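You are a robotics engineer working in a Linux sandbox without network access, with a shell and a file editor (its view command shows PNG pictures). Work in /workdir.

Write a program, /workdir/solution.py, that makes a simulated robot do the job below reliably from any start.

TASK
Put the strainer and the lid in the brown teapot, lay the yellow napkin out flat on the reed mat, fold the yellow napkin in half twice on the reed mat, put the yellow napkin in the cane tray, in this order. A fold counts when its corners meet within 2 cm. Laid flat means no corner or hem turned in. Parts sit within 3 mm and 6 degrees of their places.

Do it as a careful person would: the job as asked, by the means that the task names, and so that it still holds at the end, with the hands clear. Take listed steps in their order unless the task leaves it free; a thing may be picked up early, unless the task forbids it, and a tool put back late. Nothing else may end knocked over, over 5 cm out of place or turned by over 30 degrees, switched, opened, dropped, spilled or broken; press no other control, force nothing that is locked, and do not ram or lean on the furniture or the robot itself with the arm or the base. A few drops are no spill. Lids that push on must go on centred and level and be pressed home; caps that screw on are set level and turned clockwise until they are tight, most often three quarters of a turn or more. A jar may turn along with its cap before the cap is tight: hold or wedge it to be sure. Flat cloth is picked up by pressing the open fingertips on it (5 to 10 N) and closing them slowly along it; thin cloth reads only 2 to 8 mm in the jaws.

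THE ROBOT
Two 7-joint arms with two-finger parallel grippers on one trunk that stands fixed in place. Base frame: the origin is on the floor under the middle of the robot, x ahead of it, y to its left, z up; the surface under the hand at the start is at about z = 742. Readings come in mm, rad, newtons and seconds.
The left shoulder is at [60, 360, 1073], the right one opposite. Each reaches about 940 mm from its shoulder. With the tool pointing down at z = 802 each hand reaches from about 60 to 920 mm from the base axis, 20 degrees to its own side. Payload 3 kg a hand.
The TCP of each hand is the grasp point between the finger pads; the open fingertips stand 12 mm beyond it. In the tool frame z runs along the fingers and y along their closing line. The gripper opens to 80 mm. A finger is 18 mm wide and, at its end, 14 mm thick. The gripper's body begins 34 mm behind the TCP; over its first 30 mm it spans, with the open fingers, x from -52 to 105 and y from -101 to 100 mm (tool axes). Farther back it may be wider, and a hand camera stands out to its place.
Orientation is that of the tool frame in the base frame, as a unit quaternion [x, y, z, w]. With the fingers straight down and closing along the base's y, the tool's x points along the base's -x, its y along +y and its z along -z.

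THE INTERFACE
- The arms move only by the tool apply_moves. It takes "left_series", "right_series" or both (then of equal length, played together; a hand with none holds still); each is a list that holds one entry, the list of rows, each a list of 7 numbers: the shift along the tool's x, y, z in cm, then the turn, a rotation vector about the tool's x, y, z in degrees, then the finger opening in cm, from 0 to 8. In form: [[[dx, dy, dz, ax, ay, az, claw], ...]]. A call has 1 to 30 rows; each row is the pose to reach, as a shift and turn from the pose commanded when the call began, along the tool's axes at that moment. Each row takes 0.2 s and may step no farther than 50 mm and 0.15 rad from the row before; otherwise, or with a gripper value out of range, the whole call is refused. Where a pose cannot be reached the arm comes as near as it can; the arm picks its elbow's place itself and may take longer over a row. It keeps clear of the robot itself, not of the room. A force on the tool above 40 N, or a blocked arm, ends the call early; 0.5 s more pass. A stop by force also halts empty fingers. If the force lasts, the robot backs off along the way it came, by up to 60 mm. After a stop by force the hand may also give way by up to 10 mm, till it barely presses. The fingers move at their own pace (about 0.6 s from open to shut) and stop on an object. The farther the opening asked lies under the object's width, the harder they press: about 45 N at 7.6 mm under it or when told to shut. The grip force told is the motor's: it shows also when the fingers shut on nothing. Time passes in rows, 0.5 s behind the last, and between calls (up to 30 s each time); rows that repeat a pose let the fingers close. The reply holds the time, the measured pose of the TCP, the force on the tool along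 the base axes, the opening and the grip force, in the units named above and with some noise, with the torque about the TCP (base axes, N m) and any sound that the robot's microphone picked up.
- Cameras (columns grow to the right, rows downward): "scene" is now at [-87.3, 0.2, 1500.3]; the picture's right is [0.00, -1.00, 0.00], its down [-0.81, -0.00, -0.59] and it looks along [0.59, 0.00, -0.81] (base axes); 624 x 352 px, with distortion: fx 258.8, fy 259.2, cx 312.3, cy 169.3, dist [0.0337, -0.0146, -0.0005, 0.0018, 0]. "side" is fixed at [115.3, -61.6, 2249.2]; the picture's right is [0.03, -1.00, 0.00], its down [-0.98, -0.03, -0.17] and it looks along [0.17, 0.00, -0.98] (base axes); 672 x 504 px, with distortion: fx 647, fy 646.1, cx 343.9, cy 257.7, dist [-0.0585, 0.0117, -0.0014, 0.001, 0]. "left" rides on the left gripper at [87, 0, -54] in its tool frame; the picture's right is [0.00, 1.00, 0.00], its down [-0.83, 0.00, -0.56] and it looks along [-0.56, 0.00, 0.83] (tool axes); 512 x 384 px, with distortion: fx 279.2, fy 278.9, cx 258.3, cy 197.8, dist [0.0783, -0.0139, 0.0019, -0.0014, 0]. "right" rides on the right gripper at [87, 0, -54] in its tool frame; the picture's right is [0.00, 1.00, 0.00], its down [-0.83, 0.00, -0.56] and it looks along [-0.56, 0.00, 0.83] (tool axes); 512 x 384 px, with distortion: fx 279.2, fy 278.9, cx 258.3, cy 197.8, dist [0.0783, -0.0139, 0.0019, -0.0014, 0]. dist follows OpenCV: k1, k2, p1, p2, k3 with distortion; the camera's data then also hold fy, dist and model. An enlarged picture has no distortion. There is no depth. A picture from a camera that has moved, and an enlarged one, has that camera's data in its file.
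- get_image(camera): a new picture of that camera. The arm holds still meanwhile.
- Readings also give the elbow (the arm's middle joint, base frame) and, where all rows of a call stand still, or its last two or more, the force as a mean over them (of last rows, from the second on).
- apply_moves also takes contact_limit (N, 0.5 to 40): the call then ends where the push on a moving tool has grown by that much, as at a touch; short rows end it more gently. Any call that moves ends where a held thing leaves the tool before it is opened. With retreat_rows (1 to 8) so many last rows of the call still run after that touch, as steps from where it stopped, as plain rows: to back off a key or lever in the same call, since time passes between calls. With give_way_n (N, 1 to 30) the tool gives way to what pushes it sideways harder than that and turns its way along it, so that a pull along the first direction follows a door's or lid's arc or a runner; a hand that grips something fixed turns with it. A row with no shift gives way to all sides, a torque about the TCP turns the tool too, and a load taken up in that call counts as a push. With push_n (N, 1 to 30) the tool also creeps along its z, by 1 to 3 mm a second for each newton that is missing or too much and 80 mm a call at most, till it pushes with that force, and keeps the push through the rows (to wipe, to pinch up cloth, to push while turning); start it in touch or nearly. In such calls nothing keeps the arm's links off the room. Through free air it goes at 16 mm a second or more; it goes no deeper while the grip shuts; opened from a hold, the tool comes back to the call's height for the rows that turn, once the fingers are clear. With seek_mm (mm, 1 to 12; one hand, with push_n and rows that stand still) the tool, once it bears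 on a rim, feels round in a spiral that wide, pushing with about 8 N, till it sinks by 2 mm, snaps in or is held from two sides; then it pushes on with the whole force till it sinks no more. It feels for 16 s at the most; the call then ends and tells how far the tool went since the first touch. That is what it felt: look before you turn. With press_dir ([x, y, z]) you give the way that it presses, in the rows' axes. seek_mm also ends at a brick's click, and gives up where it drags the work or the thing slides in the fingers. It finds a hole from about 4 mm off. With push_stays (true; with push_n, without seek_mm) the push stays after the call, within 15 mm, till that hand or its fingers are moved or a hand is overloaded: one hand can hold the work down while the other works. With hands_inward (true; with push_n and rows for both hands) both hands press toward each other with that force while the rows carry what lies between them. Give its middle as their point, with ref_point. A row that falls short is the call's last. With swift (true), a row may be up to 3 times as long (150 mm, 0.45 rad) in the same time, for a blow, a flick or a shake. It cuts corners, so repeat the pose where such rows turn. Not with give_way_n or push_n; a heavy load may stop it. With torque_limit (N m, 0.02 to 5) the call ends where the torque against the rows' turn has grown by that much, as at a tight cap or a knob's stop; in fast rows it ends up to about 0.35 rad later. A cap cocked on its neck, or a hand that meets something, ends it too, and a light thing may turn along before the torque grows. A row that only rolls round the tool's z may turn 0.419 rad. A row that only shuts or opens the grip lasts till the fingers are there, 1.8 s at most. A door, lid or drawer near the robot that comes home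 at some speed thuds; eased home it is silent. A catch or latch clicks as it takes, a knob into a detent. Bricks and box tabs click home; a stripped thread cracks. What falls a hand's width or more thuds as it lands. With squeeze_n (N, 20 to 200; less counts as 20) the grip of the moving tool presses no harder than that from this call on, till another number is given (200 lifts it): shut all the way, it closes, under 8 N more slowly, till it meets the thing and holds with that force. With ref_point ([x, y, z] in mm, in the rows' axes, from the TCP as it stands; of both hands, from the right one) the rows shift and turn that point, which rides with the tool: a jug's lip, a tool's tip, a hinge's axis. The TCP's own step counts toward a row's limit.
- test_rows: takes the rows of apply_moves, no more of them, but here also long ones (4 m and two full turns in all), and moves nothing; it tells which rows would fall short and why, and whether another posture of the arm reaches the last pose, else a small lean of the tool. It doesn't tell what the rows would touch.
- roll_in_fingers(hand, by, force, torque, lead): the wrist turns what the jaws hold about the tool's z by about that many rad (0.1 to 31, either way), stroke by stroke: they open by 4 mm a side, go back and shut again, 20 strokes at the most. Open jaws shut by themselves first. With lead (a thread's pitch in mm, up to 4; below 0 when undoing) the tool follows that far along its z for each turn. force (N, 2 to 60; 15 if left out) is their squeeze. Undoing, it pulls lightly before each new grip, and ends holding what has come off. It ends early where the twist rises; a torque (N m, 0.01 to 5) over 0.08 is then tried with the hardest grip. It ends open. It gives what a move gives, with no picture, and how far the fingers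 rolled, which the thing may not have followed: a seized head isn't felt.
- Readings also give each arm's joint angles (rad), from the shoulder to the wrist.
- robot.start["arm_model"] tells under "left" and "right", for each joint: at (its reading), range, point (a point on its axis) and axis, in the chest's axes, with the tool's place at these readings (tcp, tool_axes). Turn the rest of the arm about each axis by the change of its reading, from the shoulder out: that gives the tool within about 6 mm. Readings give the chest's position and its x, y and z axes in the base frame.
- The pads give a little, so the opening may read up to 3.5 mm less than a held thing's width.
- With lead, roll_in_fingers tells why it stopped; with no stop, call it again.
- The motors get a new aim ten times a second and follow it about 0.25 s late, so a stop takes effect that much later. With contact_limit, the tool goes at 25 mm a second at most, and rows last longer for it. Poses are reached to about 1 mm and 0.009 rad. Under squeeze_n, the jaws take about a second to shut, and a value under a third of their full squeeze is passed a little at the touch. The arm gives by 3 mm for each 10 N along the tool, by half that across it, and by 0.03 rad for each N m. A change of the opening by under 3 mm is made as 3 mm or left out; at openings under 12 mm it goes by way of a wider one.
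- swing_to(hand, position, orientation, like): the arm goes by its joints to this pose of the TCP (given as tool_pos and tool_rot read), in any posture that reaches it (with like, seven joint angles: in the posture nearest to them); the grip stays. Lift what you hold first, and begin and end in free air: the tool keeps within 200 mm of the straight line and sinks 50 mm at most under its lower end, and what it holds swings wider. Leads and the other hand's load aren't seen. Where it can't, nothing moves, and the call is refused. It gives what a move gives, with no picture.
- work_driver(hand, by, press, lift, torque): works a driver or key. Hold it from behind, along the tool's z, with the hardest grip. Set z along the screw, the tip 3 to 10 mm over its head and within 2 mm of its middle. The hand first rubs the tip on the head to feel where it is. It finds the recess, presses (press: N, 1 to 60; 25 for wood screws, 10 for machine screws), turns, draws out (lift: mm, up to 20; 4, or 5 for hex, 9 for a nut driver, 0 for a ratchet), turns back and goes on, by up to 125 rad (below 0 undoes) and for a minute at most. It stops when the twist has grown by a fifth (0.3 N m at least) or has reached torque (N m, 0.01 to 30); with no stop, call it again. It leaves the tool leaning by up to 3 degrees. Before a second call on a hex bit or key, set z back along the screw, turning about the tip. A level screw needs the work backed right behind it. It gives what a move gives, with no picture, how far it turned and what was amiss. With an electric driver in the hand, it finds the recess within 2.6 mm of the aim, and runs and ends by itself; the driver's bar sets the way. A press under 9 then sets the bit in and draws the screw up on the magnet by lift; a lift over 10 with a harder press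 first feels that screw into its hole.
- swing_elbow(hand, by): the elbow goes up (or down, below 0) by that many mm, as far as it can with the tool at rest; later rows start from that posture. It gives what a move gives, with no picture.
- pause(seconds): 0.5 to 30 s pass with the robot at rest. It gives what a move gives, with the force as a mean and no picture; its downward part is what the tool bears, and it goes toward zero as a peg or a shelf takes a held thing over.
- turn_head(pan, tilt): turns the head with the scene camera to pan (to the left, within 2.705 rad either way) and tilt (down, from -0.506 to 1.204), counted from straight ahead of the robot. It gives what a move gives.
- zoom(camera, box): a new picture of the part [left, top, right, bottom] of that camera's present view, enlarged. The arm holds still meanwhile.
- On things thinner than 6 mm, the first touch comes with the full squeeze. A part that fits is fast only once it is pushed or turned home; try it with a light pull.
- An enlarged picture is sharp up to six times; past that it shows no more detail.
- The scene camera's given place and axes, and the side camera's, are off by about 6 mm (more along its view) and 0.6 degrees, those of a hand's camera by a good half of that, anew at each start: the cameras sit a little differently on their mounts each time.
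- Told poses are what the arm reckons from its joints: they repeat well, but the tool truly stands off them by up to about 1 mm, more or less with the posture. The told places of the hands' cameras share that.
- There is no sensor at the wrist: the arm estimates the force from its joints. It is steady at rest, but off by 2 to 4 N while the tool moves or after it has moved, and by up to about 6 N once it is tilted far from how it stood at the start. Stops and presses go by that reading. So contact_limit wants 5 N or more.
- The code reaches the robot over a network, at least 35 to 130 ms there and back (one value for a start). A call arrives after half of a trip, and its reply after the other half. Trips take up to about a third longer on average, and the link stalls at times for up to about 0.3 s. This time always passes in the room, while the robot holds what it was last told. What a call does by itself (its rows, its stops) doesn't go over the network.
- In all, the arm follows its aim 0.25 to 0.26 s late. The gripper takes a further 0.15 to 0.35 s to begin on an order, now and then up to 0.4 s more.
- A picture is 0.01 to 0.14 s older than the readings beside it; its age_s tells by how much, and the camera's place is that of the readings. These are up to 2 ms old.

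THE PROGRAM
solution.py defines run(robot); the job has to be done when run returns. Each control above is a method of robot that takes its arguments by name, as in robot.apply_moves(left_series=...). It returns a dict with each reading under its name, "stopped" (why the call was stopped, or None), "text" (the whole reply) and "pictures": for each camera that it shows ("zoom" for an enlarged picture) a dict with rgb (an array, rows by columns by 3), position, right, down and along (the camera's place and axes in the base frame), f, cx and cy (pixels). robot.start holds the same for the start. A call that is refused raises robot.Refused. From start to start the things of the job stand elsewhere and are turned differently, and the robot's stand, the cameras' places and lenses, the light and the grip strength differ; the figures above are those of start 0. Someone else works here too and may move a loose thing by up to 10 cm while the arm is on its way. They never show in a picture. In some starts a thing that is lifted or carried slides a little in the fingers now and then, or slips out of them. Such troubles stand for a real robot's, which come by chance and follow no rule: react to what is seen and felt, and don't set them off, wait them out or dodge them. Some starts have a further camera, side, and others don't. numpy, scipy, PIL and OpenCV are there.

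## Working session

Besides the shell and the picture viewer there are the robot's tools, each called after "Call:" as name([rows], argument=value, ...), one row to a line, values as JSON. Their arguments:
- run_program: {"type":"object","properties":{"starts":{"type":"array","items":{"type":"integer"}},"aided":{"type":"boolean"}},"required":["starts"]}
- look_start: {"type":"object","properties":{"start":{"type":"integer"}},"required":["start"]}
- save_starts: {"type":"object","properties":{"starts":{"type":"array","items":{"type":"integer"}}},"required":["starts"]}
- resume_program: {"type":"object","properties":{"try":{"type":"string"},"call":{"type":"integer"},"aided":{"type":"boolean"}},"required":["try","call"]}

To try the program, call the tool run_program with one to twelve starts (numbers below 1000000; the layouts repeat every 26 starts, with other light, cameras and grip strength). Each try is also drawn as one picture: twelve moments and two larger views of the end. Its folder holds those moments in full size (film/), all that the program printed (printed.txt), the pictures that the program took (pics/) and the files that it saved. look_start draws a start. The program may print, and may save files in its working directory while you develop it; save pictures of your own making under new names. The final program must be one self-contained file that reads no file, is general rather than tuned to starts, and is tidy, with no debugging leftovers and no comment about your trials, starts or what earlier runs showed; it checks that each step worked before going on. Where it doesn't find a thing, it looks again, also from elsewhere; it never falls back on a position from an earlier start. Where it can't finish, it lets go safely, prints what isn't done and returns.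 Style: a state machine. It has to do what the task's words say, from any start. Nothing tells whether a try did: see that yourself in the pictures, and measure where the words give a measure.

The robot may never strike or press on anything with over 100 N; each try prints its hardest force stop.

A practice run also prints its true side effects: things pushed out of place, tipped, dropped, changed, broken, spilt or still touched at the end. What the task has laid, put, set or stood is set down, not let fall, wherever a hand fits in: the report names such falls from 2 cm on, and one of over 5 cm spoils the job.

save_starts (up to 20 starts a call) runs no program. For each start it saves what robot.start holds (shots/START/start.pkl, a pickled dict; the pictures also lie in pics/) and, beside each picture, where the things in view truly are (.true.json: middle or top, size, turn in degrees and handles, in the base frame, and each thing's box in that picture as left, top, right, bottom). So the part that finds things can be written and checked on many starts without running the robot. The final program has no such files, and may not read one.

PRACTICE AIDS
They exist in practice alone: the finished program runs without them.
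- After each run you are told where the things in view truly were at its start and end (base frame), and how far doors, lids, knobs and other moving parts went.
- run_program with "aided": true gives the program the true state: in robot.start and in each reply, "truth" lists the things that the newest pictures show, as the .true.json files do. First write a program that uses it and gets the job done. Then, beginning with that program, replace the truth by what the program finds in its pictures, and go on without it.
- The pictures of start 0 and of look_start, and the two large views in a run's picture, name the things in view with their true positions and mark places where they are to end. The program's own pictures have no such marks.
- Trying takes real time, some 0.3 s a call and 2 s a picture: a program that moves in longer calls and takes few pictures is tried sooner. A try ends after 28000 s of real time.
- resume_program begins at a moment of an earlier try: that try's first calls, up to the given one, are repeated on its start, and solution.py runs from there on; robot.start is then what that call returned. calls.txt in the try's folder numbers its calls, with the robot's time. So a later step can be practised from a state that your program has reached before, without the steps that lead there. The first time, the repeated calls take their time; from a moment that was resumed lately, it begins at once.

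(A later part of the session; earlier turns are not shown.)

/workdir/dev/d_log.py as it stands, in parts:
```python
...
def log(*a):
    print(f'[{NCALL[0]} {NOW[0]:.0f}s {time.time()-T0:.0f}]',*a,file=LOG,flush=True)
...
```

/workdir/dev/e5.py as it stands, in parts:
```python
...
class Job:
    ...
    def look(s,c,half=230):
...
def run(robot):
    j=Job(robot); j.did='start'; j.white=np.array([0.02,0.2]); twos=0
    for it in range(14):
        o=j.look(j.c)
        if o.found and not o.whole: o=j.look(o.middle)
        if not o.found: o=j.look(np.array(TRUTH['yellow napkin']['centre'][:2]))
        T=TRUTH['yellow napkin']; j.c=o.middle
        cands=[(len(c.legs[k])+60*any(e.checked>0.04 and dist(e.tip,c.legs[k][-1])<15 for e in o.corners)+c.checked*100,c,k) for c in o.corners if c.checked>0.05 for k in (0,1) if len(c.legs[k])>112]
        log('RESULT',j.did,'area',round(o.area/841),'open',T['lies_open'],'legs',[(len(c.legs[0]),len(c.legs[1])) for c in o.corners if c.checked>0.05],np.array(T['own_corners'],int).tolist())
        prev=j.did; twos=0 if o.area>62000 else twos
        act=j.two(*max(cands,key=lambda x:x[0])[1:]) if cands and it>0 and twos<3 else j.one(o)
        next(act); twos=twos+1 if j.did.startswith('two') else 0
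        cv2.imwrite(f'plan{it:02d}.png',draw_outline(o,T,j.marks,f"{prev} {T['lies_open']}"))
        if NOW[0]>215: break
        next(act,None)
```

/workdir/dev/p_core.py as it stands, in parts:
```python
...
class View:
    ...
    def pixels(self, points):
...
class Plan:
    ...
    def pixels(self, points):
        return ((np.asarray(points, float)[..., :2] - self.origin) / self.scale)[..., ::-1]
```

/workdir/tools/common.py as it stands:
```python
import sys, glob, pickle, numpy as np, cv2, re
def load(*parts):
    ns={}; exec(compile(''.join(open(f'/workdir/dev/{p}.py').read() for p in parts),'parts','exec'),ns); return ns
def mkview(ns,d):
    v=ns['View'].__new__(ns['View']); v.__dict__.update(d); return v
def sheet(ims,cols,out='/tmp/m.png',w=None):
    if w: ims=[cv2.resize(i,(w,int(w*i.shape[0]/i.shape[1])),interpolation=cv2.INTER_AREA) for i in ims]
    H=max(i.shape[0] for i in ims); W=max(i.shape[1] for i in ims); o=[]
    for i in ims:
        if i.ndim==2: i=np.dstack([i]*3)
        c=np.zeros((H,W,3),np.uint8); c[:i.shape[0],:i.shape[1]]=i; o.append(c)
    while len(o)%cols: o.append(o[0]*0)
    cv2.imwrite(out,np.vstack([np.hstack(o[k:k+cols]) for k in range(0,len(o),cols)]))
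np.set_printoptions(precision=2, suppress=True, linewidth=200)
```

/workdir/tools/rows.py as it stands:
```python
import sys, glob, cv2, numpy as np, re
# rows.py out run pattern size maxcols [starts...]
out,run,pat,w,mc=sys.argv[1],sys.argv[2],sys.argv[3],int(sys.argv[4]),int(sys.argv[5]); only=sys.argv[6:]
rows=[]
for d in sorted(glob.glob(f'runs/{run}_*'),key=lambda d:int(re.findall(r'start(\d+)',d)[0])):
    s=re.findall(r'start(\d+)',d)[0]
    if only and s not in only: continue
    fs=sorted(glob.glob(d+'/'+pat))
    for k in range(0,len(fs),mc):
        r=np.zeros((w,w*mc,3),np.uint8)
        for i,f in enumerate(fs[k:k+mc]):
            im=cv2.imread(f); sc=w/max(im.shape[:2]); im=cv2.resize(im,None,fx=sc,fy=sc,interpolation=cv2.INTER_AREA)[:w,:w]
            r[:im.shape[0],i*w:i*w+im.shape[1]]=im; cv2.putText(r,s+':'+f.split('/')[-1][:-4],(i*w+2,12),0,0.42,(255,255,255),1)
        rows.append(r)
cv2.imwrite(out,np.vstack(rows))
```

```bash
cd /workdir; python tools/rows.py /tmp/m.png 008 'plan*.png' 200 10 0 1 2 3 4 5; python tools/rows.py /tmp/m2.png 008 'plan*.png' 200 10 7 9 10 11 13 19; for s in 0 1 2 3 4 5 7 9 10 11 13 19; do echo "== $s: $(grep RESULT runs/008_start$s/log.txt | sed -E 's/.*RESULT (.*) area [0-9]+ open ([0-9.]+).*/\1 \2;/' | tr '\n' ' ')"; grep -h -e STOP -e TEXT -e failed runs/008_start$s/log.txt | cut -c1-210; done; grep -h PINCH runs/008_*/log.txt | sed 's/.*PINCH//' | sort | awk 'NR%4==0'
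```

```text
== 0: start 0.21; one1 corner 0.3; twoN0 L173 0.52; twoN1 L275 0.9; twoH1 L283 0.93; twoD1 L291 0.94; twoN2 L289 0.94; twoH2 L290 0.93; twoD2 L273 0.94; 
[88 207s 923]    STOP apply_moves stopped in row 1 (left hand): the held thing left the tool; the commanded pose is now the measured one
== 1: start 0.27; one0 corner 0.3; twoN0 L165 0.66; twoH2 L268 0.67; twoN0 L240 0.74; twoN0 L244 0.78; twoN0 L231 0.75; twoD1 L276 0.93; twoN2 L276 0.93; twoH1 L278 0.93; 
[16 40s 218]    TEXT ['left hand out of reach, approached as far as the arm can: row 16 (row 16: joint 1 at its end (1 is at the shoulder); short by 9.0 mm and 0.017 rad)']
[19 51s 286]    TEXT ['left hand out of reach, approached as far as the arm can: row 17 (row 17: joint 1 at its end (1 is at the shoulder); short by 19.0 mm and 0.105 rad)']
[23 59s 318]    STOP apply_moves stopped in row 1 (left hand): the held thing left the tool; the commanded pose is now the measured one
[26 65s 338]    TEXT ['left hand out of reach, approached as far as the arm can: row 12 (row 12: joint 1 at its end (1 is at the shoulder); short by 6.0 mm and 0.035 rad)']
[28 66s 341]    TEXT ['left hand out of reach, approached as far as the arm can: row 2 (row 2: joint 1 at its end (1 is at the shoulder); short by 15.0 mm and 0.087 rad)']
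[32 73s 368]    STOP apply_moves stopped in row 1 (right hand): the held thing left the tool; the commanded pose is now the measured one
[37 94s 482]    TEXT ['left hand out of reach, approached as far as the arm can: row 14 (row 14: joint 1 at its end (1 is at the shoulder); short by 14.0 mm and 0.07 rad)']
[45 107s 540]    TEXT ['left hand out of reach, approached as far as the arm can: row 11 (row 11: joint 1 at its end (1 is at the shoulder); short by 5.0 mm and 0.0 rad)']
[48 117s 583]    TEXT ['left hand out of reach, approached as far as the arm can: row 16 (row 16: joint 1 at its end (1 is at the shoulder); short by 12.0 mm and 0.052 rad)']
[59 144s 672]    TEXT ['left hand out of reach, approached as far as the arm can: row 14 (row 14: joint 1 at its end (1 is at the shoulder); short by 11.0 mm and 0.052 rad)']
[88 214s 907]    TEXT ['left hand out of reach, approached as far as the arm can: row 10 (row 10: the arm would meet the other arm; short by 23.0 mm and 0.122 rad)', 'right hand out of reach, approached as far 
[88 214s 907] approach failed L [421.1 -87.9 928. ] F[0.1 1.9 3.3] o55.9 g0.0 R [ 547.  -227.7  894.1] F[ 1.  -1.   0.7] o55.9 g0.0 ([[604, -141, 748], [563, 92, 743], [336, 139, 743], [326, -136, 749]], 0.93)
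== 2: start 0.23; one1 tip 0.31; one0 corner 0.44; twoN0 L163 0.39; one1 tip 0.35; one0 tip 0.34; one1 tip 0.36; twoN0 L236 0.36; twoN0 L235 0.6; one0 tip 0.37; 
[29 83s 480]    TEXT ['right hand out of reach, approached as far as the arm can: row 17 (row 17: the arm is stretched; short by 18.0 mm and 0.087 rad)']
[31 87s 487]    TEXT ['left hand out of reach, approached as far as the arm can: row 11 (row 11: the arm is stretched; short by 38.0 mm and 0.087 rad)']
[46 124s 615]    STOP apply_moves stopped in row 1 (left hand): the force on the tool passed its limit at 40 N (the readings are from after the stop); the commanded pose is now the mea
[64 169s 759]    TEXT ['left hand out of reach, approached as far as the arm can: row 13 (row 13: the arm would meet the other arm; short by 14.0 mm and 0.07 rad)']
[64 169s 759] approach failed L [592.2 231.7 853.6] F[-0.5 -1.  -0.7] o44.0 g0.0 R [616.3  48.1 844.5] F[ 1.7 -0.7 -1.6] o44.0 g0.0 ([[552, -103, 743], [592, 52, 744], [610, 260, 757], [633, 43, 742]], 0.36)
[77 202s 884]    TEXT ['right hand out of reach, approached as far as the arm can: row 12 (row 12: the arm is stretched; short by 20.0 mm and 0.122 rad)']
[79 204s 888]    TEXT ['right hand out of reach, approached as far as the arm can: row 2 (row 2: the arm is stretched; short by 17.0 mm and 0.105 rad)']
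== 3: start 0.23; one1 corner 0.38; one0 tip 0.44; twoN0 L143 0.35; one1 tip 0.35; one1 tip 0.35; one0 tip 0.35; one0 tip 0.35; one0 tip 0.39; one0 tip 0.34; one1 tip 0.44; one0 tip 0.38; 
[30 75s 447]    TEXT ['left hand out of reach, approached as far as the arm can: row 8 (row 8: the arm would meet the other arm; short by 29.0 mm and 0.087 rad)']
[30 75s 447] approach failed L [606.3  72.6 905.7] F[0.  0.3 0.1] o47.9 g0.2 ([[557, 76, 743], [549, 19, 743], [705, -134, 747], [575, -13, 743]], 0.35)
[32 78s 451]    TEXT ['left hand out of reach, approached as far as the arm can: row 2 (row 2: the arm would meet the other arm; short by 10.0 mm and 0.087 rad)', 'right hand out of reach, approached as far as 
[34 79s 454]    TEXT ['left hand out of reach, approached as far as the arm can: row 1 (row 1: the arm would meet the other arm; short by 28.0 mm and 0.122 rad)']
[34 79s 454] approach failed L [607.4  72.2 908.1] F[-0.1 -0.1  0.1] o47.9 g0.0 ([[557, 76, 743], [549, 19, 743], [705, -134, 747], [575, -13, 743]], 0.35)
[36 82s 459]    TEXT ['left hand out of reach, approached as far as the arm can: row 2 (row 2: the arm would meet the other arm; short by 9.0 mm and 0.087 rad)', 'right hand out of reach, approached as far as t
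[38 84s 463]    TEXT ['left hand out of reach, approached as far as the arm can: row 1 (row 1: the arm would meet the other arm; short by 12.0 mm and 0.14 rad)']
[38 84s 463] approach failed L [609.3  70.1 911.6] F[ 1.  -0.7 -0.4] o47.9 g0.0 ([[557, 76, 743], [549, 19, 743], [705, -134, 747], [575, -13, 743]], 0.35)
[40 88s 469]    TEXT ['left hand out of reach, approached as far as the arm can: row 14 (row 14: the arm is stretched; short by 16.0 mm and 0.122 rad)']
== 4: start 0.27; one1 tip 0.38; twoN0 L129 0.49; one1 corner 0.48; one1 tip 0.4; one0 tip 0.4; one1 tip 0.4; one0 tip 0.39; one1 tip 0.41; 
[67 175s 786]    STOP apply_moves stopped in row 1 (left hand): the force on the tool passed its limit at 40 N (the readings are from after the stop); the commanded pose is now the mea
== 5: start 0.21; one1 tip 0.3; twoN0 L166 0.34; one1 tip 0.36; one1 tip 0.33; one0 tip 0.39; one0 tip 0.37; one0 tip 0.32; one0 tip 0.34; one0 tip 0.31; 
== 7: start 0.22; one1 tip 0.32; twoN0 L214 0.35; one1 tip 0.32; one1 tip 0.44; one0 tip 0.38; one0 tip 0.33; one1 tip 0.3; one0 tip 0.34; one1 tip 0.31; 
[14 34s 211]    STOP apply_moves stopped in row 1 (left hand): the held thing left the tool; the commanded pose is now the measured one
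[77 194s 894]    STOP apply_moves stopped in row 1 (left hand): the force on the tool passed its limit at 40 N (the readings are from after the stop); the commanded pose is now the mea
== 9: start 0.23; one0 tip 0.29; one1 tip 0.34; one0 tip 0.45; one1 corner 0.45; twoN0 L230 0.6; one1 corner 0.5; twoN0 L133 0.49; twoN0 L142 0.49; twoN0 L141 0.49; one1 corner 0.37; 
[74 200s 886]    TEXT ['left hand out of reach, approached as far as the arm can: row 13 (row 13: the arm would meet the other arm; short by 9.0 mm and 0.017 rad)']
[74 200s 886] approach failed L [507.1 -41.2 916.2] F[ 2.4 19.7  0.7] o43.9 g0.1 R [ 540.8 -173.6  886.1] F[ -3.8 -23.8   2. ] o43.9 g0.1 ([[525, 58, 754], [429, -76, 752], [594, -53, 743], [582, 136, 748]], 0.
[78 208s 899]    STOP apply_moves stopped in row 16 (right hand): the force on the tool passed its limit at 57 N (the readings are from after the stop) (hand on the other arm); the com
[78 208s 899] approach failed L [502.8 -29.6 910.1] F[ 0.4  2.4 -1.7] o43.9 g0.1 R [ 539.4 -159.5  884.1] F[-1.   1.5 -1. ] o43.9 g0.0 ([[525, 58, 754], [429, -76, 752], [594, -53, 743], [582, 136, 748]], 0.49)
== 10: start 0.29; one1 tip 0.34; twoH1 L300 0.55; twoN0 L246 0.73; twoD2 L267 0.96; twoN1 L282 0.96; twoH2 L280 0.96; twoD1 L281 0.95; twoN2 L296 0.95; 
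[31 78s 445]    TEXT ['right hand out of reach, approached as far as the arm can: row 10 (row 10: joint 1 at its end (1 is at the shoulder); short by 15.0 mm and 0.105 rad)']
[41 108s 551]    TEXT ['right hand out of reach, approached as far as the arm can: row 15 (row 15: joint 1 at its end (1 is at the shoulder); short by 6.0 mm and 0.017 rad)']
[68 161s 726]    TEXT ['right hand out of reach, approached as far as the arm can: row 11 (row 11: joint 1 at its end (1 is at the shoulder); short by 14.0 mm and 0.017 rad)']
== 11: start 0.23; one0 tip 0.35; twoN0 L136 0.46; twoN0 L216 0.46; twoN0 L215 0.46; one1 corner 0.38; twoN0 L156 0.48; twoN0 L203 0.61; twoN0 L224 0.69; one0 corner 0.66; twoN0 L233 0.66; twoN0 L221 0.69; 
[25 67s 402]    TEXT ['left hand out of reach, approached as far as the arm can: row 18 (row 18: the arm would meet the other arm; short by 6.0 mm and 0.017 rad)']
[25 67s 402] approach failed L [445.7  11.  890. ] F[-0.9 -0.7 -0.9] o43.6 g0.0 R [ 623.5 -104.8  912.3] F[ 1.6  0.1 -1.1] o43.6 g0.1 ([[422, -145, 743], [637, -129, 743], [612, 52, 749], [490, -52, 744]], 0.46
[29 76s 414]    TEXT ['left hand out of reach, approached as far as the arm can: row 11 (row 11: the arm would meet the other arm; short by 8.0 mm and 0.017 rad)']
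[29 76s 414] approach failed L [490.6 -95.7 937.4] F[-2.6 -2.2  1. ] o43.6 g0.0 R [ 572.3 -239.2  900.3] F[ 1.4  1.  -0.4] o43.6 g0.0 ([[422, -145, 743], [637, -129, 743], [612, 52, 749], [490, -52, 744]], 0.46
[77 187s 841]    TEXT ['right hand out of reach, approached as far as the arm can: row 6 (row 6: the arm would meet the other arm; short by 13.0 mm and 0.017 rad)']
[79 189s 848]    STOP apply_moves stopped in row 2 (left hand): the arm was blocked (arm near the other arm); the commanded pose is now the measured one
[79 189s 848]    TEXT ['left hand out of reach, approached as far as the arm can: row 2 (row 2: the arm would meet the other arm; short by 24.0 mm and 0.07 rad)', 'right hand out of reach, approached as far as 
[81 191s 852]    TEXT ['right hand out of reach, approached as far as the arm can: row 1 (row 1: the arm would meet the other arm; short by 11.0 mm and 0.122 rad)']
[81 191s 852] approach failed L [ 471.7 -169.   869.7] F[-0.3 -1.9 -1.1] o43.9 g0.1 R [ 520.8 -280.6 1067.2] F[ 1.6 -0.4  0.1] o43.9 g0.0 ([[680, -196, 754], [672, -14, 743], [473, -2, 754], [465, -215, 743]], 
== 13: start 0.21; one1 tip 0.25; one1 tip 0.48; twoN0 L176 0.48; twoN0 L160 0.59; twoH2 L256 0.59; one0 corner 0.61; twoN0 L242 0.74; twoD2 L270 0.95; twoN2 L284 0.96; 
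[1 2s 3]    TEXT ['left hand out of reach, approached as far as the arm can: row 7 (row 7: the arm is stretched; short by 7.0 mm and 0.017 rad)']
[25 70s 371]    TEXT ['left hand out of reach, approached as far as the arm can: row 13 (row 13: the arm would meet the other arm; short by 11.0 mm and 0.035 rad)']
[25 70s 371] approach failed L [529.6  41.  868.4] F[-0.2 -3.8 -0.6] o43.9 g0.1 R [640.6 -57.7 855.2] F[-0.8 -0.6 -1.5] o43.9 g0.0 ([[544, 79, 746], [534, 270, 741], [550, 33, 741], [657, -54, 747]], 0.48)
[32 82s 405]    STOP apply_moves stopped in row 1 (right hand): the held thing left the tool; the commanded pose is now the measured one
[40 109s 522]    TEXT ['left hand out of reach, approached as far as the arm can: row 12 (row 12: the arm would meet the other arm; short by 29.0 mm and 0.035 rad)']
[40 109s 522] approach failed L [ 504.3 -162.1  885. ] F[ 0.9 -2.2 -0.8] o56.1 g0.0 R [ 703.1 -250.2  893.2] F[-1.5 -0.4 -1.3] o56.1 g0.1 ([[732, -264, 743], [687, -76, 744], [469, -156, 743], [480, -300, 748]]
[48 128s 563]    TEXT ['right hand out of reach, approached as far as the arm can: row 4 (row 4: the arm would meet the other arm; short by 7.0 mm and 0.0 rad)']
[50 132s 570]    TEXT ['left hand out of reach, approached as far as the arm can: row 2 (row 2: the arm would meet the other arm; short by 42.0 mm and 0.087 rad)', 'right hand out of reach, approached as far as
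== 19: start 0.27; one1 corner 0.38; one0 tip 0.43; one0 tip 0.36; one1 tip 0.37; one0 tip 0.41; twoH1 L276 0.72; twoD2 L255 0.92; twoN1 L269 0.92; 
[14 37s 174]    STOP apply_moves stopped in row 1 (left hand): the force on the tool passed its limit at 40 N (the readings are from after the stop); the commanded pose is now the mea
 var0 took 2.4 [(0.6, 4.9), (-0.2, 5.2)] [(2.4, 38.4), (2.0, 39.4)]
 var0 took 2.6 [(1.5, 8.8), (0.2, 6.2)] [(3.5, 30.4), (2.3, 29.7)]
 var0 took 3.2 [(-0.6, 6.1)] [(2.0, 39.0)]
 var0 took 3.5 [(0.2, 4.3)] [(2.4, 25.4)]
 var0 took 3.8 [(0.1, 4.6)] [(2.7, 20.2)]
 var0 took 6.5 [(0.2, 2.8), (0.5, 10.4)] [(7.0, 2.9), (2.6, 8.1)]
 var0 took 6.6 [(0.0, 5.3), (0.4, 11.2)] [(2.4, 14.9), (2.4, 15.8)]
 var0 took 6.7 [(-0.9, 10.0)] [(2.3, 7.0)]
 var1 took 2.6 [(0.1, 7.4), (0.5, 5.8)] [(1.9, 24.8), (1.6, 25.1)]
 var1 took 2.9 [(-0.6, 4.0)] [(2.7, 39.4)]
 var1 took 3.3 [(-0.5, 6.8)] [(2.3, 29.9)]
 var1 took 4.1 [(-0.1, 7.8), (-0.1, 8.8)] [(1.9, 44.5), (2.2, 45.1)]
 var1 took 6.7 [(0.4, 0.3), (1.0, 1.4)] [(2.2, 13.0), (1.8, 23.3)]
 var1 took 6.8 [(-0.5, 3.9), (-0.4, 6.2)] [(2.2, 8.2), (2.6, 7.8)]
 var1 took 6.9 [(0.5, 5.1)] [(3.1, 15.0)]
 var2 took 10.2 [(-0.4, 14.7)] [(2.2, 40.1)]
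 var2 took 4.0 [(-1.4, 6.0)] [(2.0, 28.8)]
 var2 took 4.2 [(0.2, 4.8)] [(1.9, 41.9)]
 var2 took 5.1 [(-0.1, 4.1)] [(7.5, 17.6)]
 var2 took 5.7 [(0.1, 4.1)] [(2.3, 30.3)]
 var2 took 8.5 [(0.5, 7.1)] [(2.6, 5.9)]
 var2 took 8.8 [(0.2, 4.8), (0.4, 5.9)] [(1.9, 15.5), (1.7, 41.8)]
 var2 took 9.0 [(-0.9, 8.2)] [(3.1, 5.9)]
 var2 took 9.6 [(-0.7, 9.3), (-0.4, 10.1)] [(2.0, 6.6), (2.0, 3.7)]
```

View /tmp/m.png

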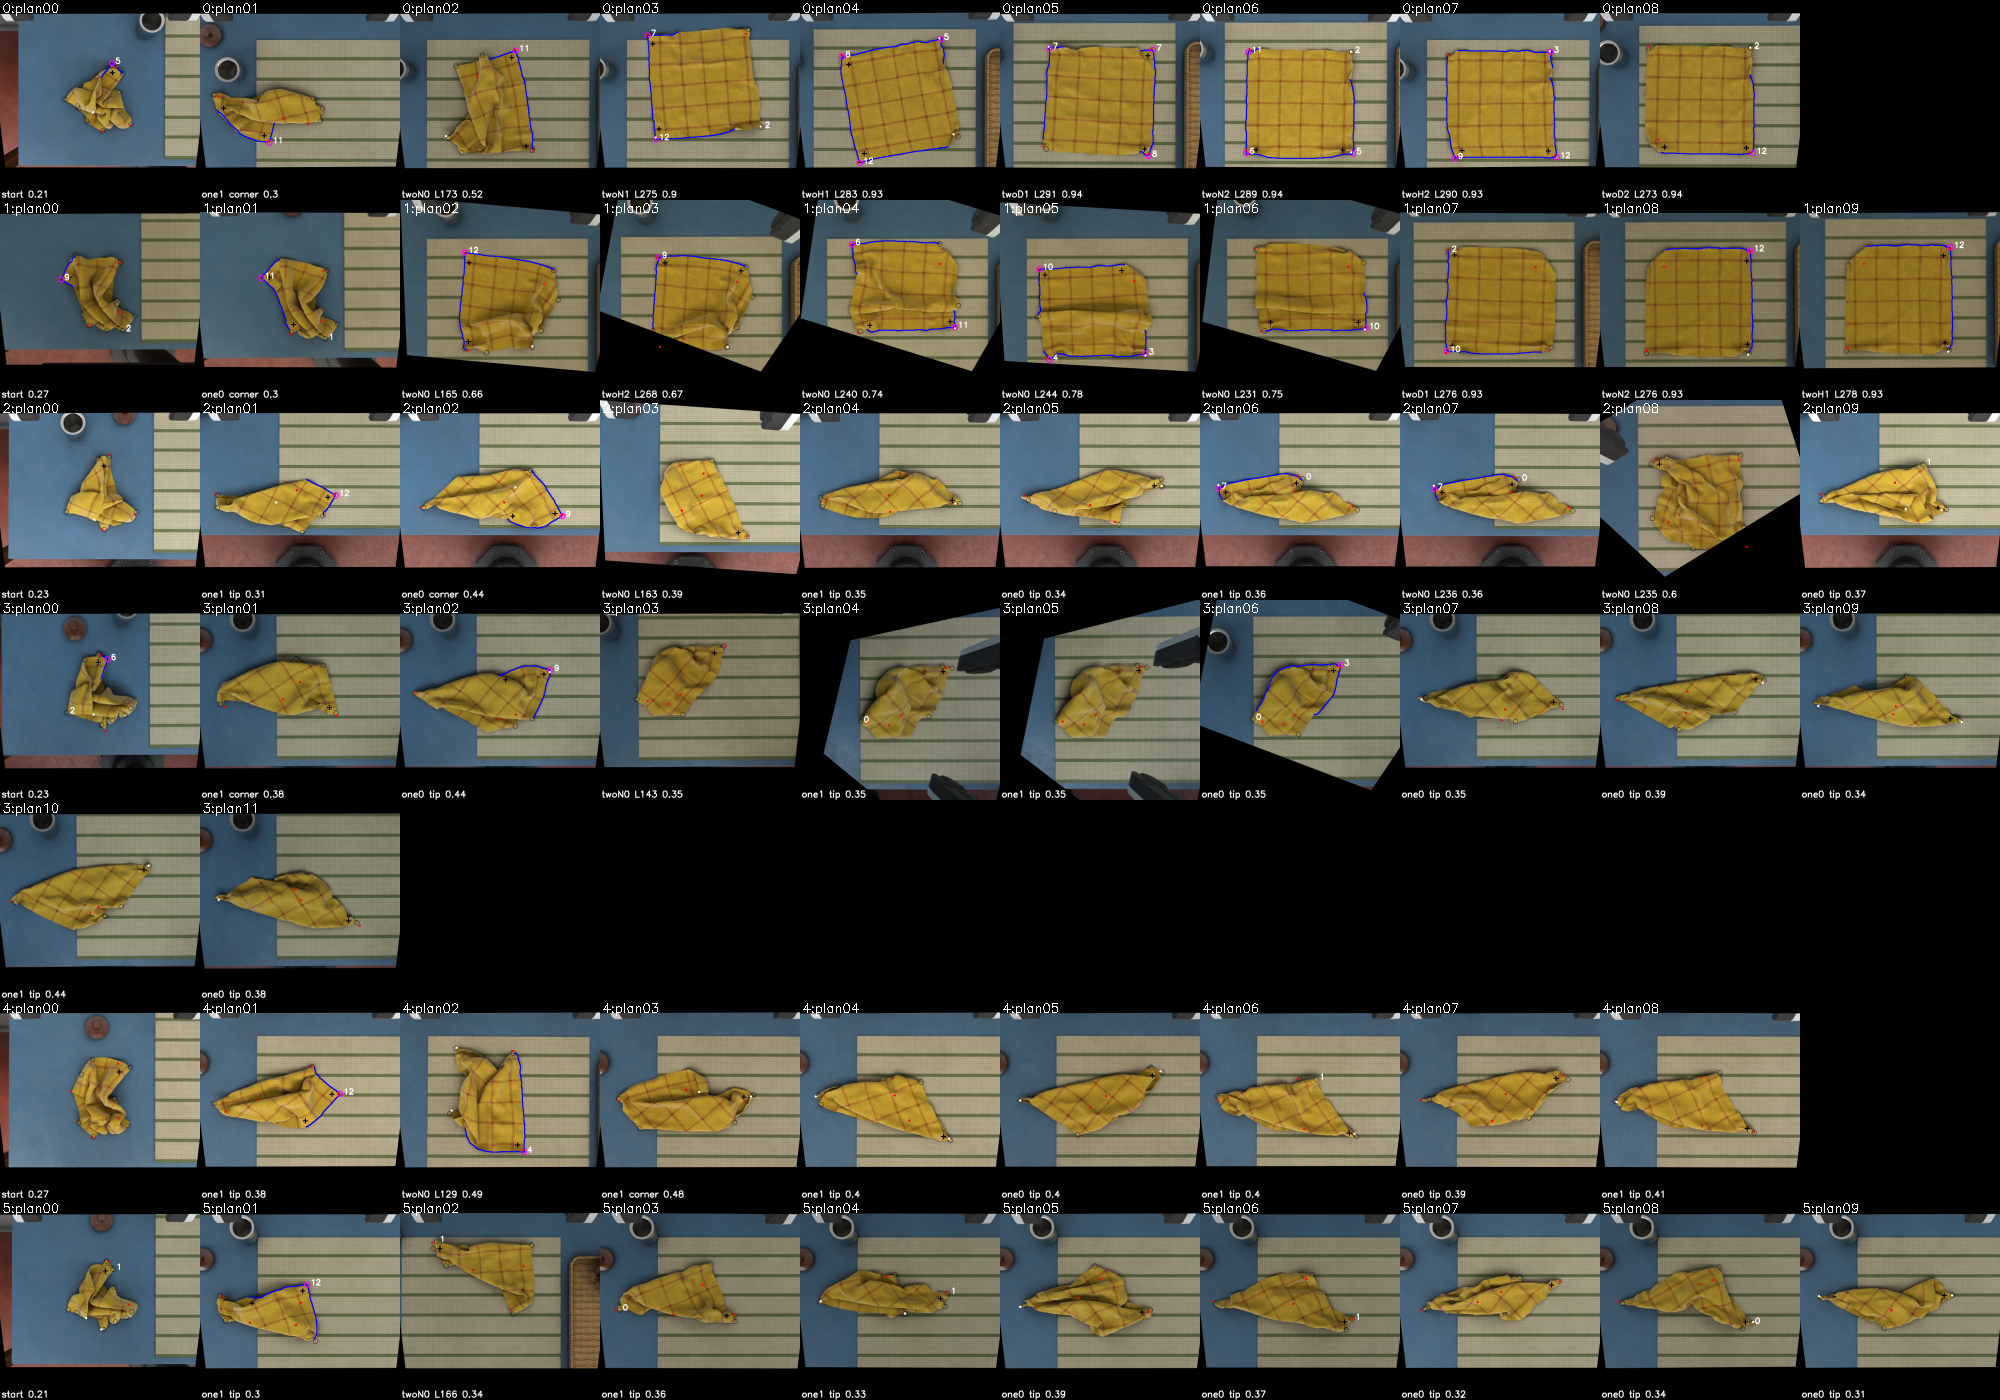

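View /tmp/m2.png

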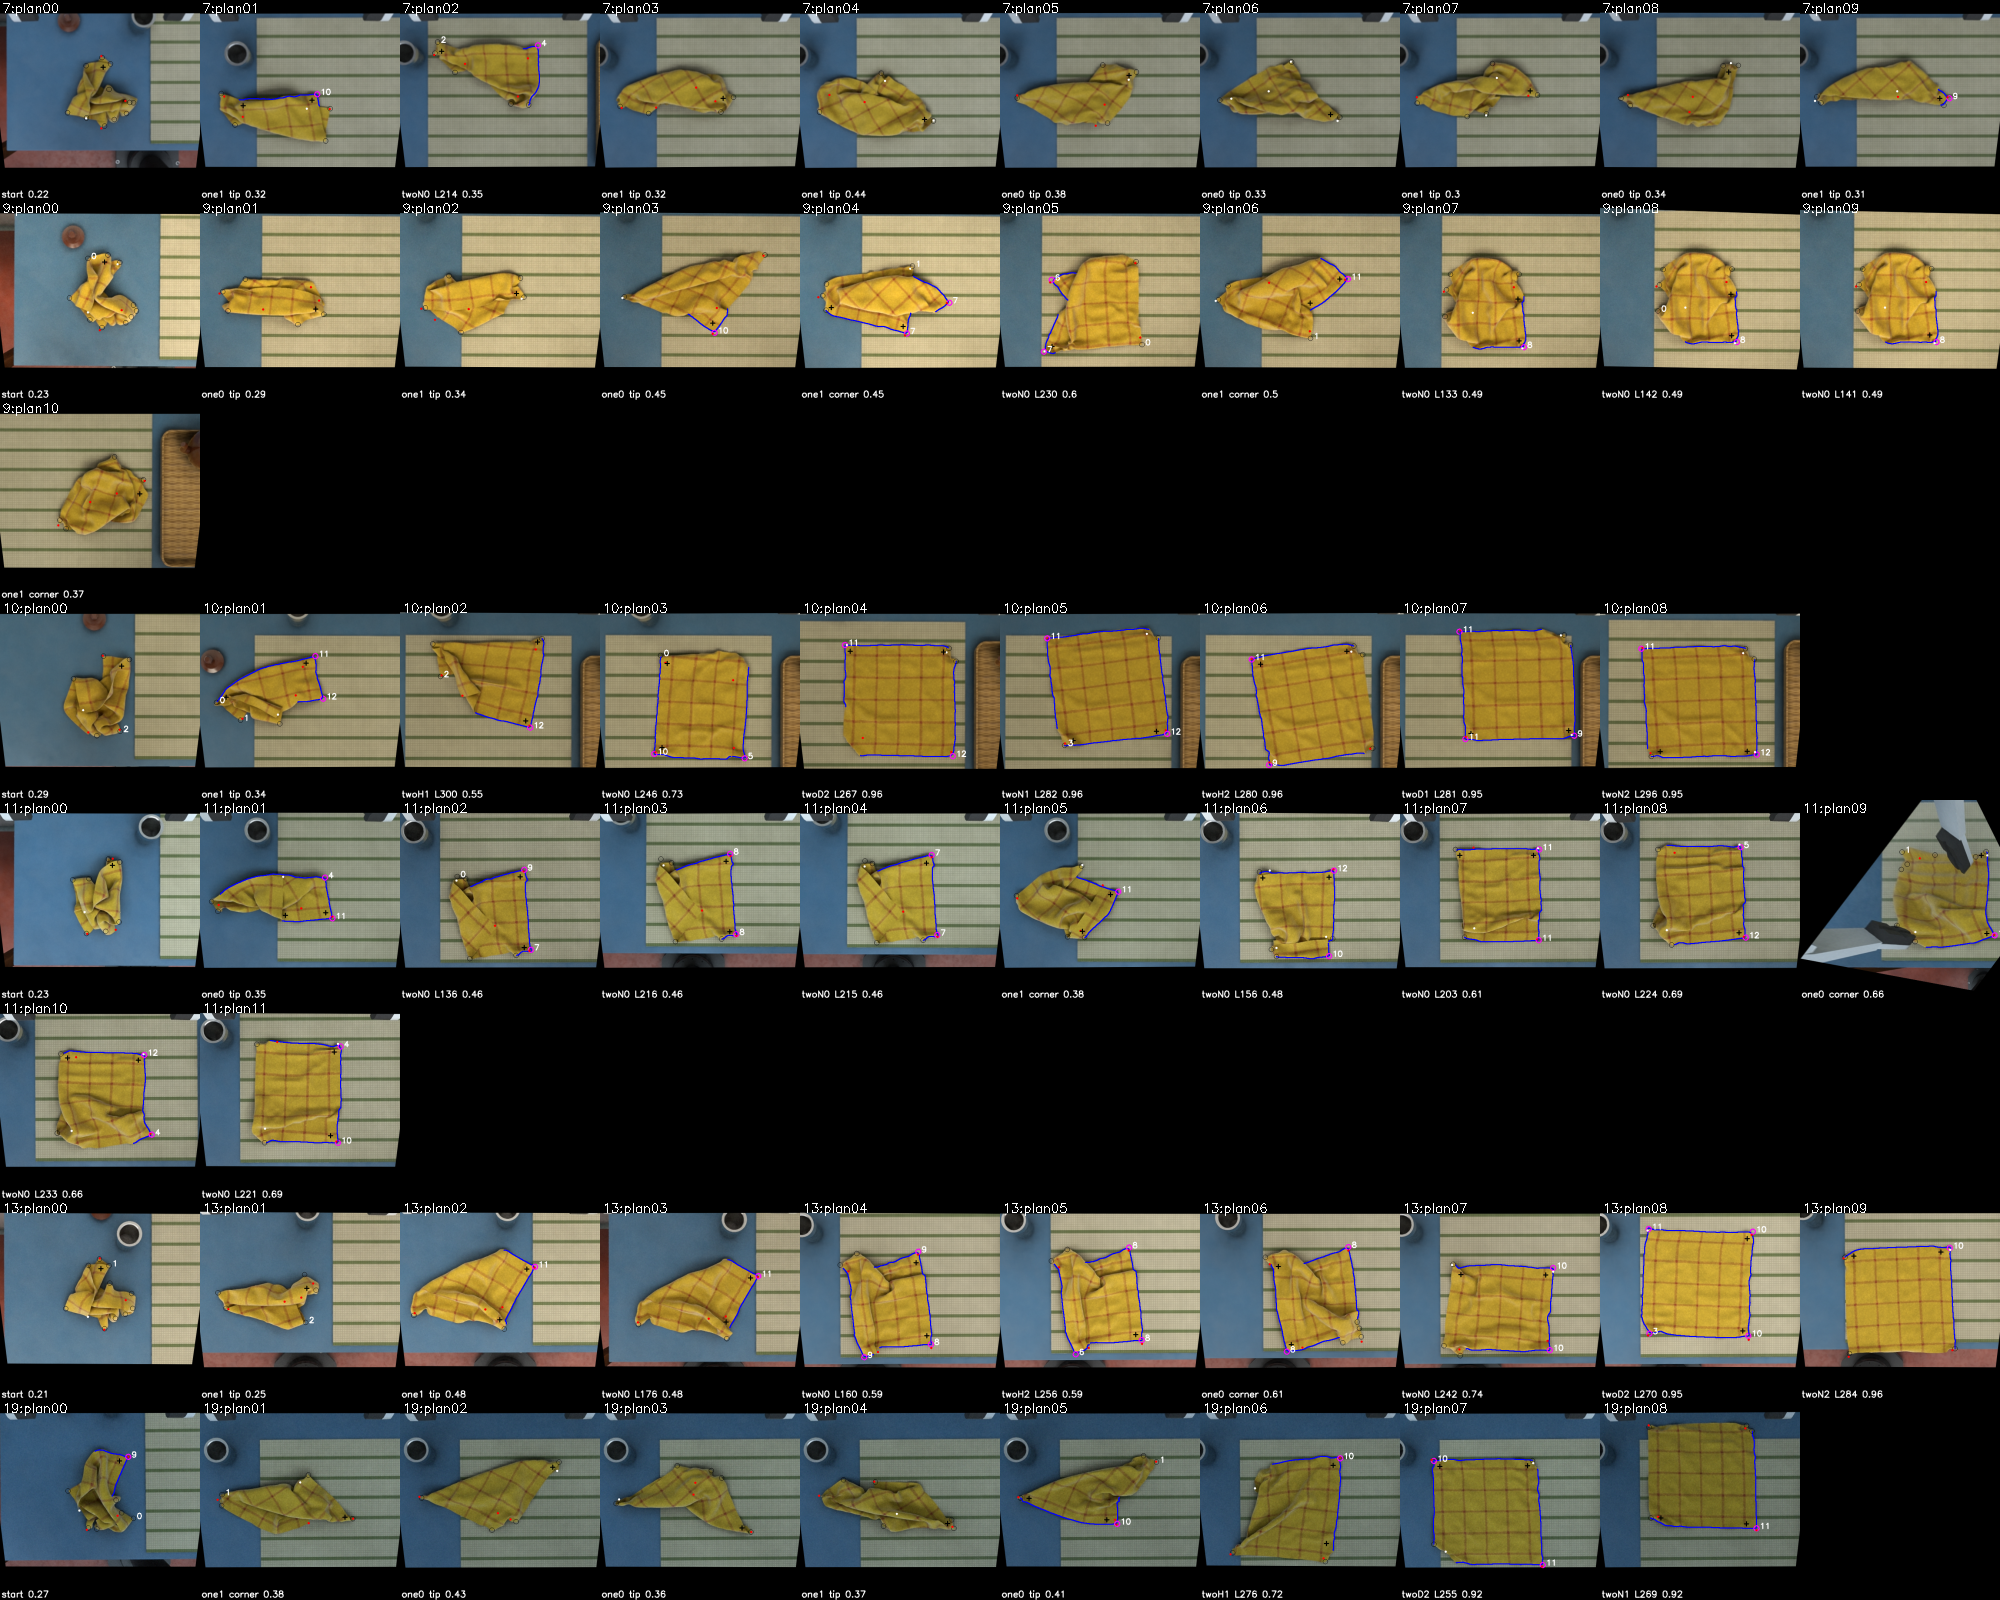

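```bash
cd /workdir; cat > tools/plans.py <<'EOF'
import sys; sys.path.insert(0,'/workdir/tools')
from common import *
# plans.py run cols half scale start:index,index ...
ns=load('p_core'); run,cols,half,sc=sys.argv[1],int(sys.argv[2]),int(sys.argv[3]),float(sys.argv[4]); out=[]
for a in sys.argv[5:]:
    s,idx=a.split(':'); d0=f'/workdir/runs/{run}_start{s}'; fs=sorted(glob.glob(d0+'/look*.pkl'))
    res={int(m[0]):m[1] for m in re.findall(r'\[(\d+) [^\]]*\] RESULT (.*?) area',open(d0+'/log.txt').read())}
    fs=[f for f in fs if int(re.findall(r'look(\d+)',f)[0]) in res] or fs
    for i in (range(len(fs)) if idx=='' else map(int,idx.split(','))):
        d=pickle.load(open(fs[i],'rb')); v=mkview(ns,d['view']); T=d['truth']
        p=ns['Plan'](v,np.array(T['centre']),np.array([half,half]),743,1/sc); im=np.clip(p.rgb[:,:,::-1]*(190/np.percentile(p.rgb,97)),0,255).astype(np.uint8)
        for t in T['own_corners']: cv2.circle(im,tuple(np.int32(p.pixels(t)).tolist()),2,(0,0,255) if t[2]<747 else (255,255,255),-1)
        im=np.ascontiguousarray(im[::-1,::-1]); n=int(re.findall(r'look(\d+)',fs[i])[0])
        cv2.putText(im,f"{s}:{i} {res.get(n,n)} {T['lies_open']}",(3,13),0,0.5,(0,0,0),2); out.append(im)
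sheet(out,cols)
EOF
python tools/plans.py 008 5 175 1.1 0:3,4,5,6,7,8 10:4,5,6,7,8 13:8,9 19:7,8
```

```text
(no output)
```

View /tmp/m.png

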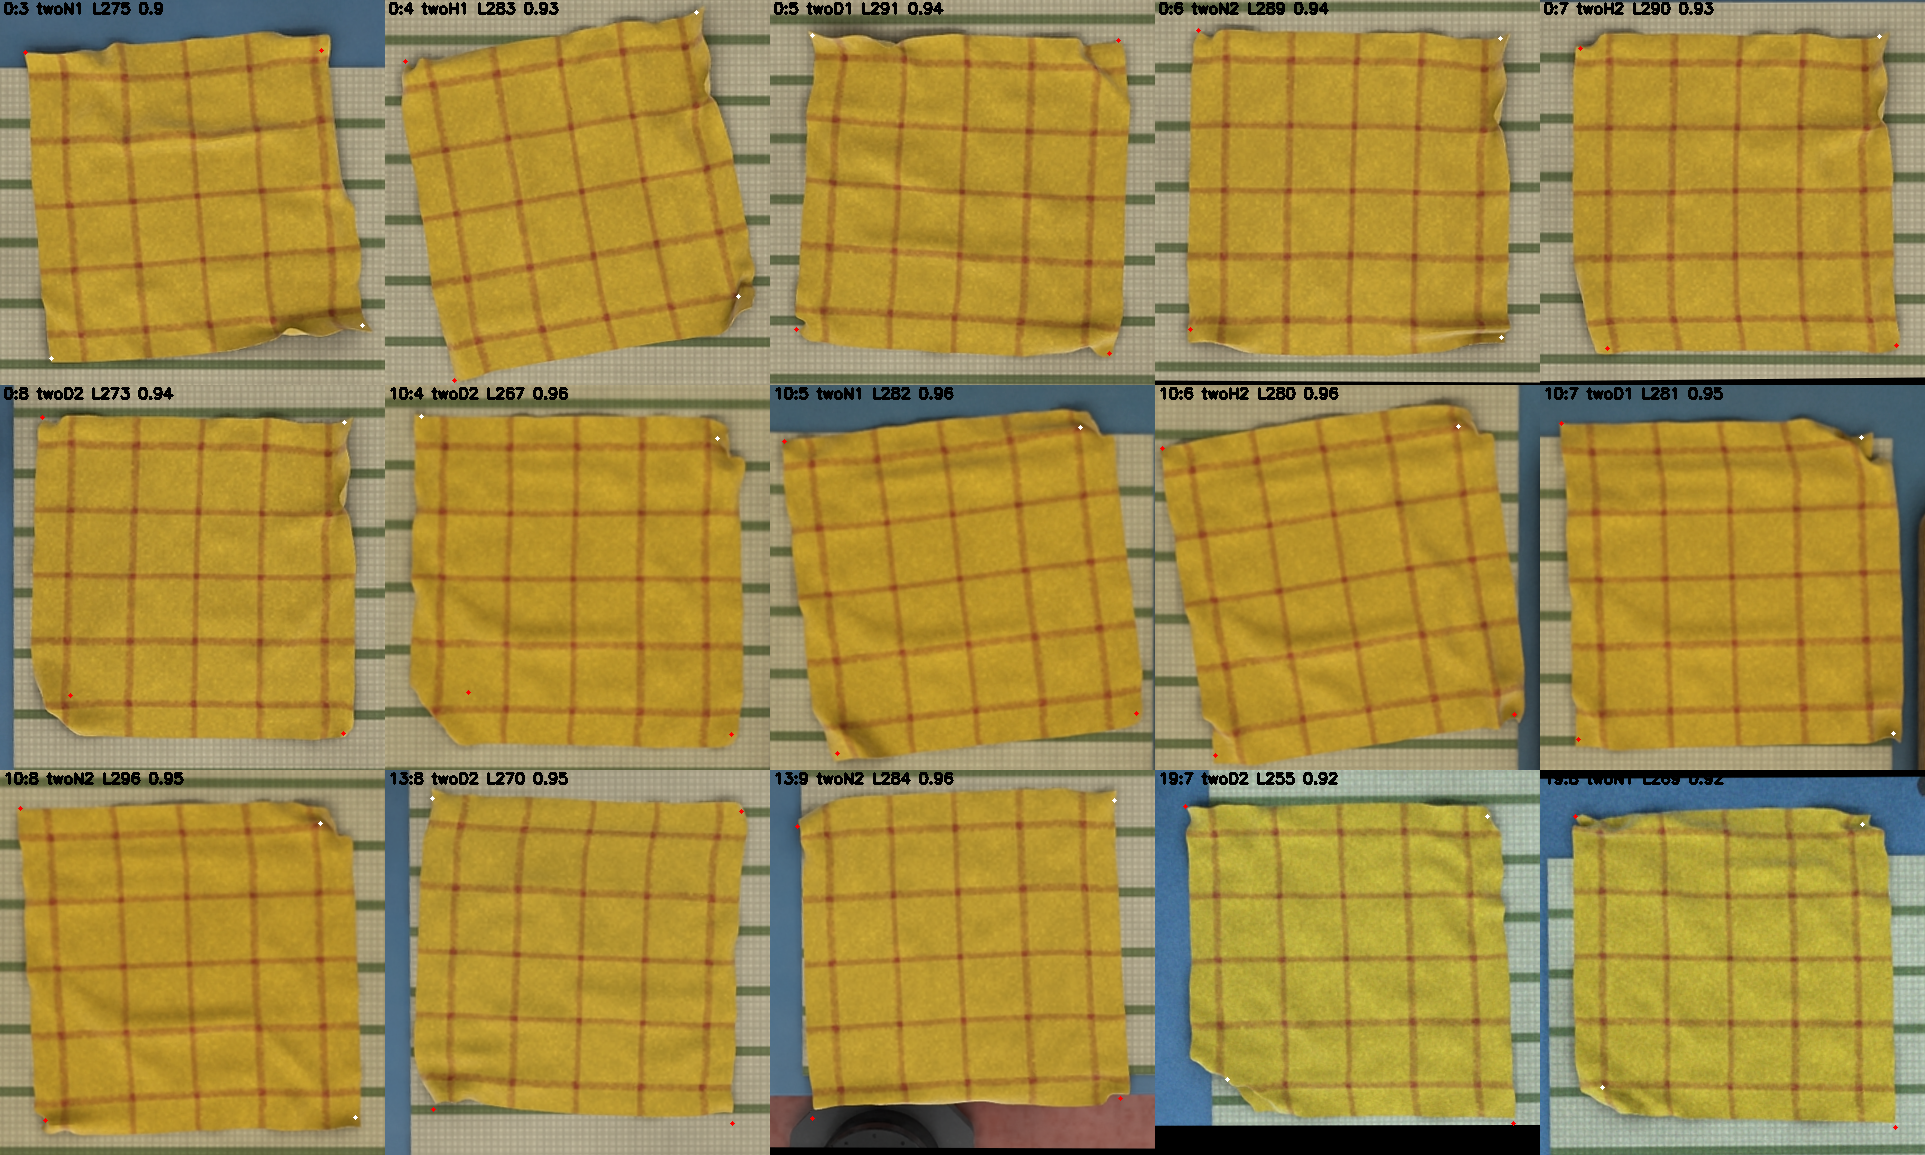

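```bash
cd /workdir; ls runs/008_start11/film runs/008_start11/pics | head -40; head -c 1500 runs/008_start11/calls.txt; python - <<'EOF'
import pickle,numpy as np
np.set_printoptions(precision=3,suppress=True,linewidth=200)
s=pickle.load(open('/workdir/shots/0/start.pkl','rb'))
for h in ('left','right'):
    for k,v in s['arm_model'][h].items(): print(h,k,np.array(v).tolist())
EOF
```

```text
runs/008_start11/film:
00_0s.png
01_17s.png
02_37s.png
03_48s.png
04_67s.png
05_85s.png
06_104s.png
07_120s.png
08_147s.png
09_169s.png
10_201s.png
11_220s.png

runs/008_start11/pics:
000_left.json
000_left.png
000_right.json
000_right.png
000_scene.json
000_scene.png
000_side.json
000_side.png
002_zoom.json
002_zoom.png
018_zoom.json
018_zoom.png
033_zoom.json
033_zoom.png
038_zoom.json
038_zoom.png
043_zoom.json
043_zoom.png
058_zoom.json
058_zoom.png
069_zoom.json
069_zoom.png
081_zoom.json
081_zoom.png
092_zoom.json
1 2.0 s apply_moves
2 2.0 s zoom
3 5.5 s apply_moves
4 6.4 s apply_moves
5 9.3 s apply_moves
6 10.4 s apply_moves
7 17.0 s apply_moves
8 19.0 s apply_moves
9 25.6 s apply_moves
10 31.7 s apply_moves
11 33.4 s apply_moves
12 37.3 s apply_moves
13 37.3 s zoom
14 42.8 s apply_moves
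15 43.8 s apply_moves
16 44.9 s apply_moves
17 45.7 s apply_moves
18 47.2 s apply_moves
19 48.4 s apply_moves
20 51.8 s apply_moves
21 56.2 s apply_moves
22 58.0 s apply_moves
23 62.4 s apply_moves
24 62.4 s zoom
25 66.7 s apply_moves
26 67.4 s apply_moves
27 70.7 s apply_moves
28 70.8 s zoom
29 76.0 s apply_moves
30 76.8 s apply_moves
31 79.7 s apply_moves
32 79.8 s zoom
33 84.8 s apply_moves
34 85.9 s apply_moves
35 88.3 s apply_moves
36 89.1 s apply_moves
37 90.3 s apply_moves
38 91.4 s apply_moves
39 96.6 s apply_moves
40 100.2 s apply_moves
41 101.5 s apply_moves
42 104.2 s apply_moves
43 104.3 s zoom
44 108.5 s apply_moves
45 109.6 s apply_moves
46 111.0 s apply_moves
47 112.1 s apply_moves
48 115.8 s apply_moves
49 120.2 s apply_moves
50 122.5 s apply_moves
51 126.4 s apply_moves
52 126.5 s zoom
53 130.7 s apply_moves
54 131.9 s apply_moves
55 137.4 s apply_moves
56 139.1 s apply_moves
57 142.2 s apply_moves
58 146.6 s apply_moves
59 148.9 s apply_moves
60 152.8 s apply_moves
61 152.8 s zoom
62 157.1 s apply_moves
63 158.0 s apply_moves
64 160.2 s apply_moves
65 161.3 s apply_moves
66 164.8 s apply_moves
67 169.2 s apply_moves
68 171.6 s apply_moves
69 175.6 s apply_moves
70 175.7 s zoom
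71 179left at [-0.02635, -0.04451, -0.00122, 2.17346, -0.0007, 1.01107, -0.02758]
left range [[-2.86234, 2.86234], [-1.72788, 1.72788], [-2.86234, 2.86234], [0.10472, 3.03687], [-2.86234, 2.86234], [-0.57596, 3.12414], [-3.64774, 2.07694]]
left point [[60.0, 360.0, 0.0], [60.0, 360.0, 0.0], [46.0, 359.6, 315.7], [128.4, 361.9, 319.4], [497.6, 372.1, 185.9], [497.6, 372.1, 185.9], [585.8, 374.6, 79.1]]
left axis [[0.0, 0.0, -1.0], [-0.0263, 0.9997, 0.0], [0.0444, 0.0012, -0.999], [-0.0277, 0.9996, -0.0001], [-0.8479, -0.0234, 0.5296], [-0.0273, 0.9996, 0.0005], [-0.0015, -0.0006, 1.0]]
left slides [False, False, False, False, False, False, False]
left tcp [585.9, 374.6, -20.9]
left tool_axes [[-1.0, 0.0003, -0.0015], [0.0003, 1.0, 0.0006], [0.0015, 0.0006, -1.0]]
right at [0.49934, -0.00768, 0.13945, 2.20767, 0.00052, 0.94126, 0.63931]
right range [[-2.86234, 2.86234], [-1.72788, 1.72788], [-2.86234, 2.86234], [0.10472, 3.03687], [-2.86234, 2.86234], [-0.57596, 3.12414], [-3.64774, 2.07694]]
right point [[60.0, -360.0, 0.0], [60.0, -360.0, 0.0], [57.9, -361.2, 316.0], [124.1, -312.0, 316.6], [412.4, -98.1, 157.3], [412.4, -98.1, 157.3], [483.2, -45.6, 50.3]]
right axis [[0.0, 0.0, 1.0], [-0.4788, 0.8779, 0.0], [-0.0067, -0.0037, 1.0], [-0.5962, 0.8028, -0.0011], [0.6494, 0.4815, -0.5885], [-0.5959, 0.803, -0.0006], [0.0006, -0.0003, -1.0]]
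right slides [False, False, False, False, False, False, False]
right tcp [483.2, -45.7, -49.7]
right tool_axes [[-1.0, 0.0009, -0.0006], [0.0009, 1.0, -0.0003], [0.0006, -0.0003, -1.0]]
```

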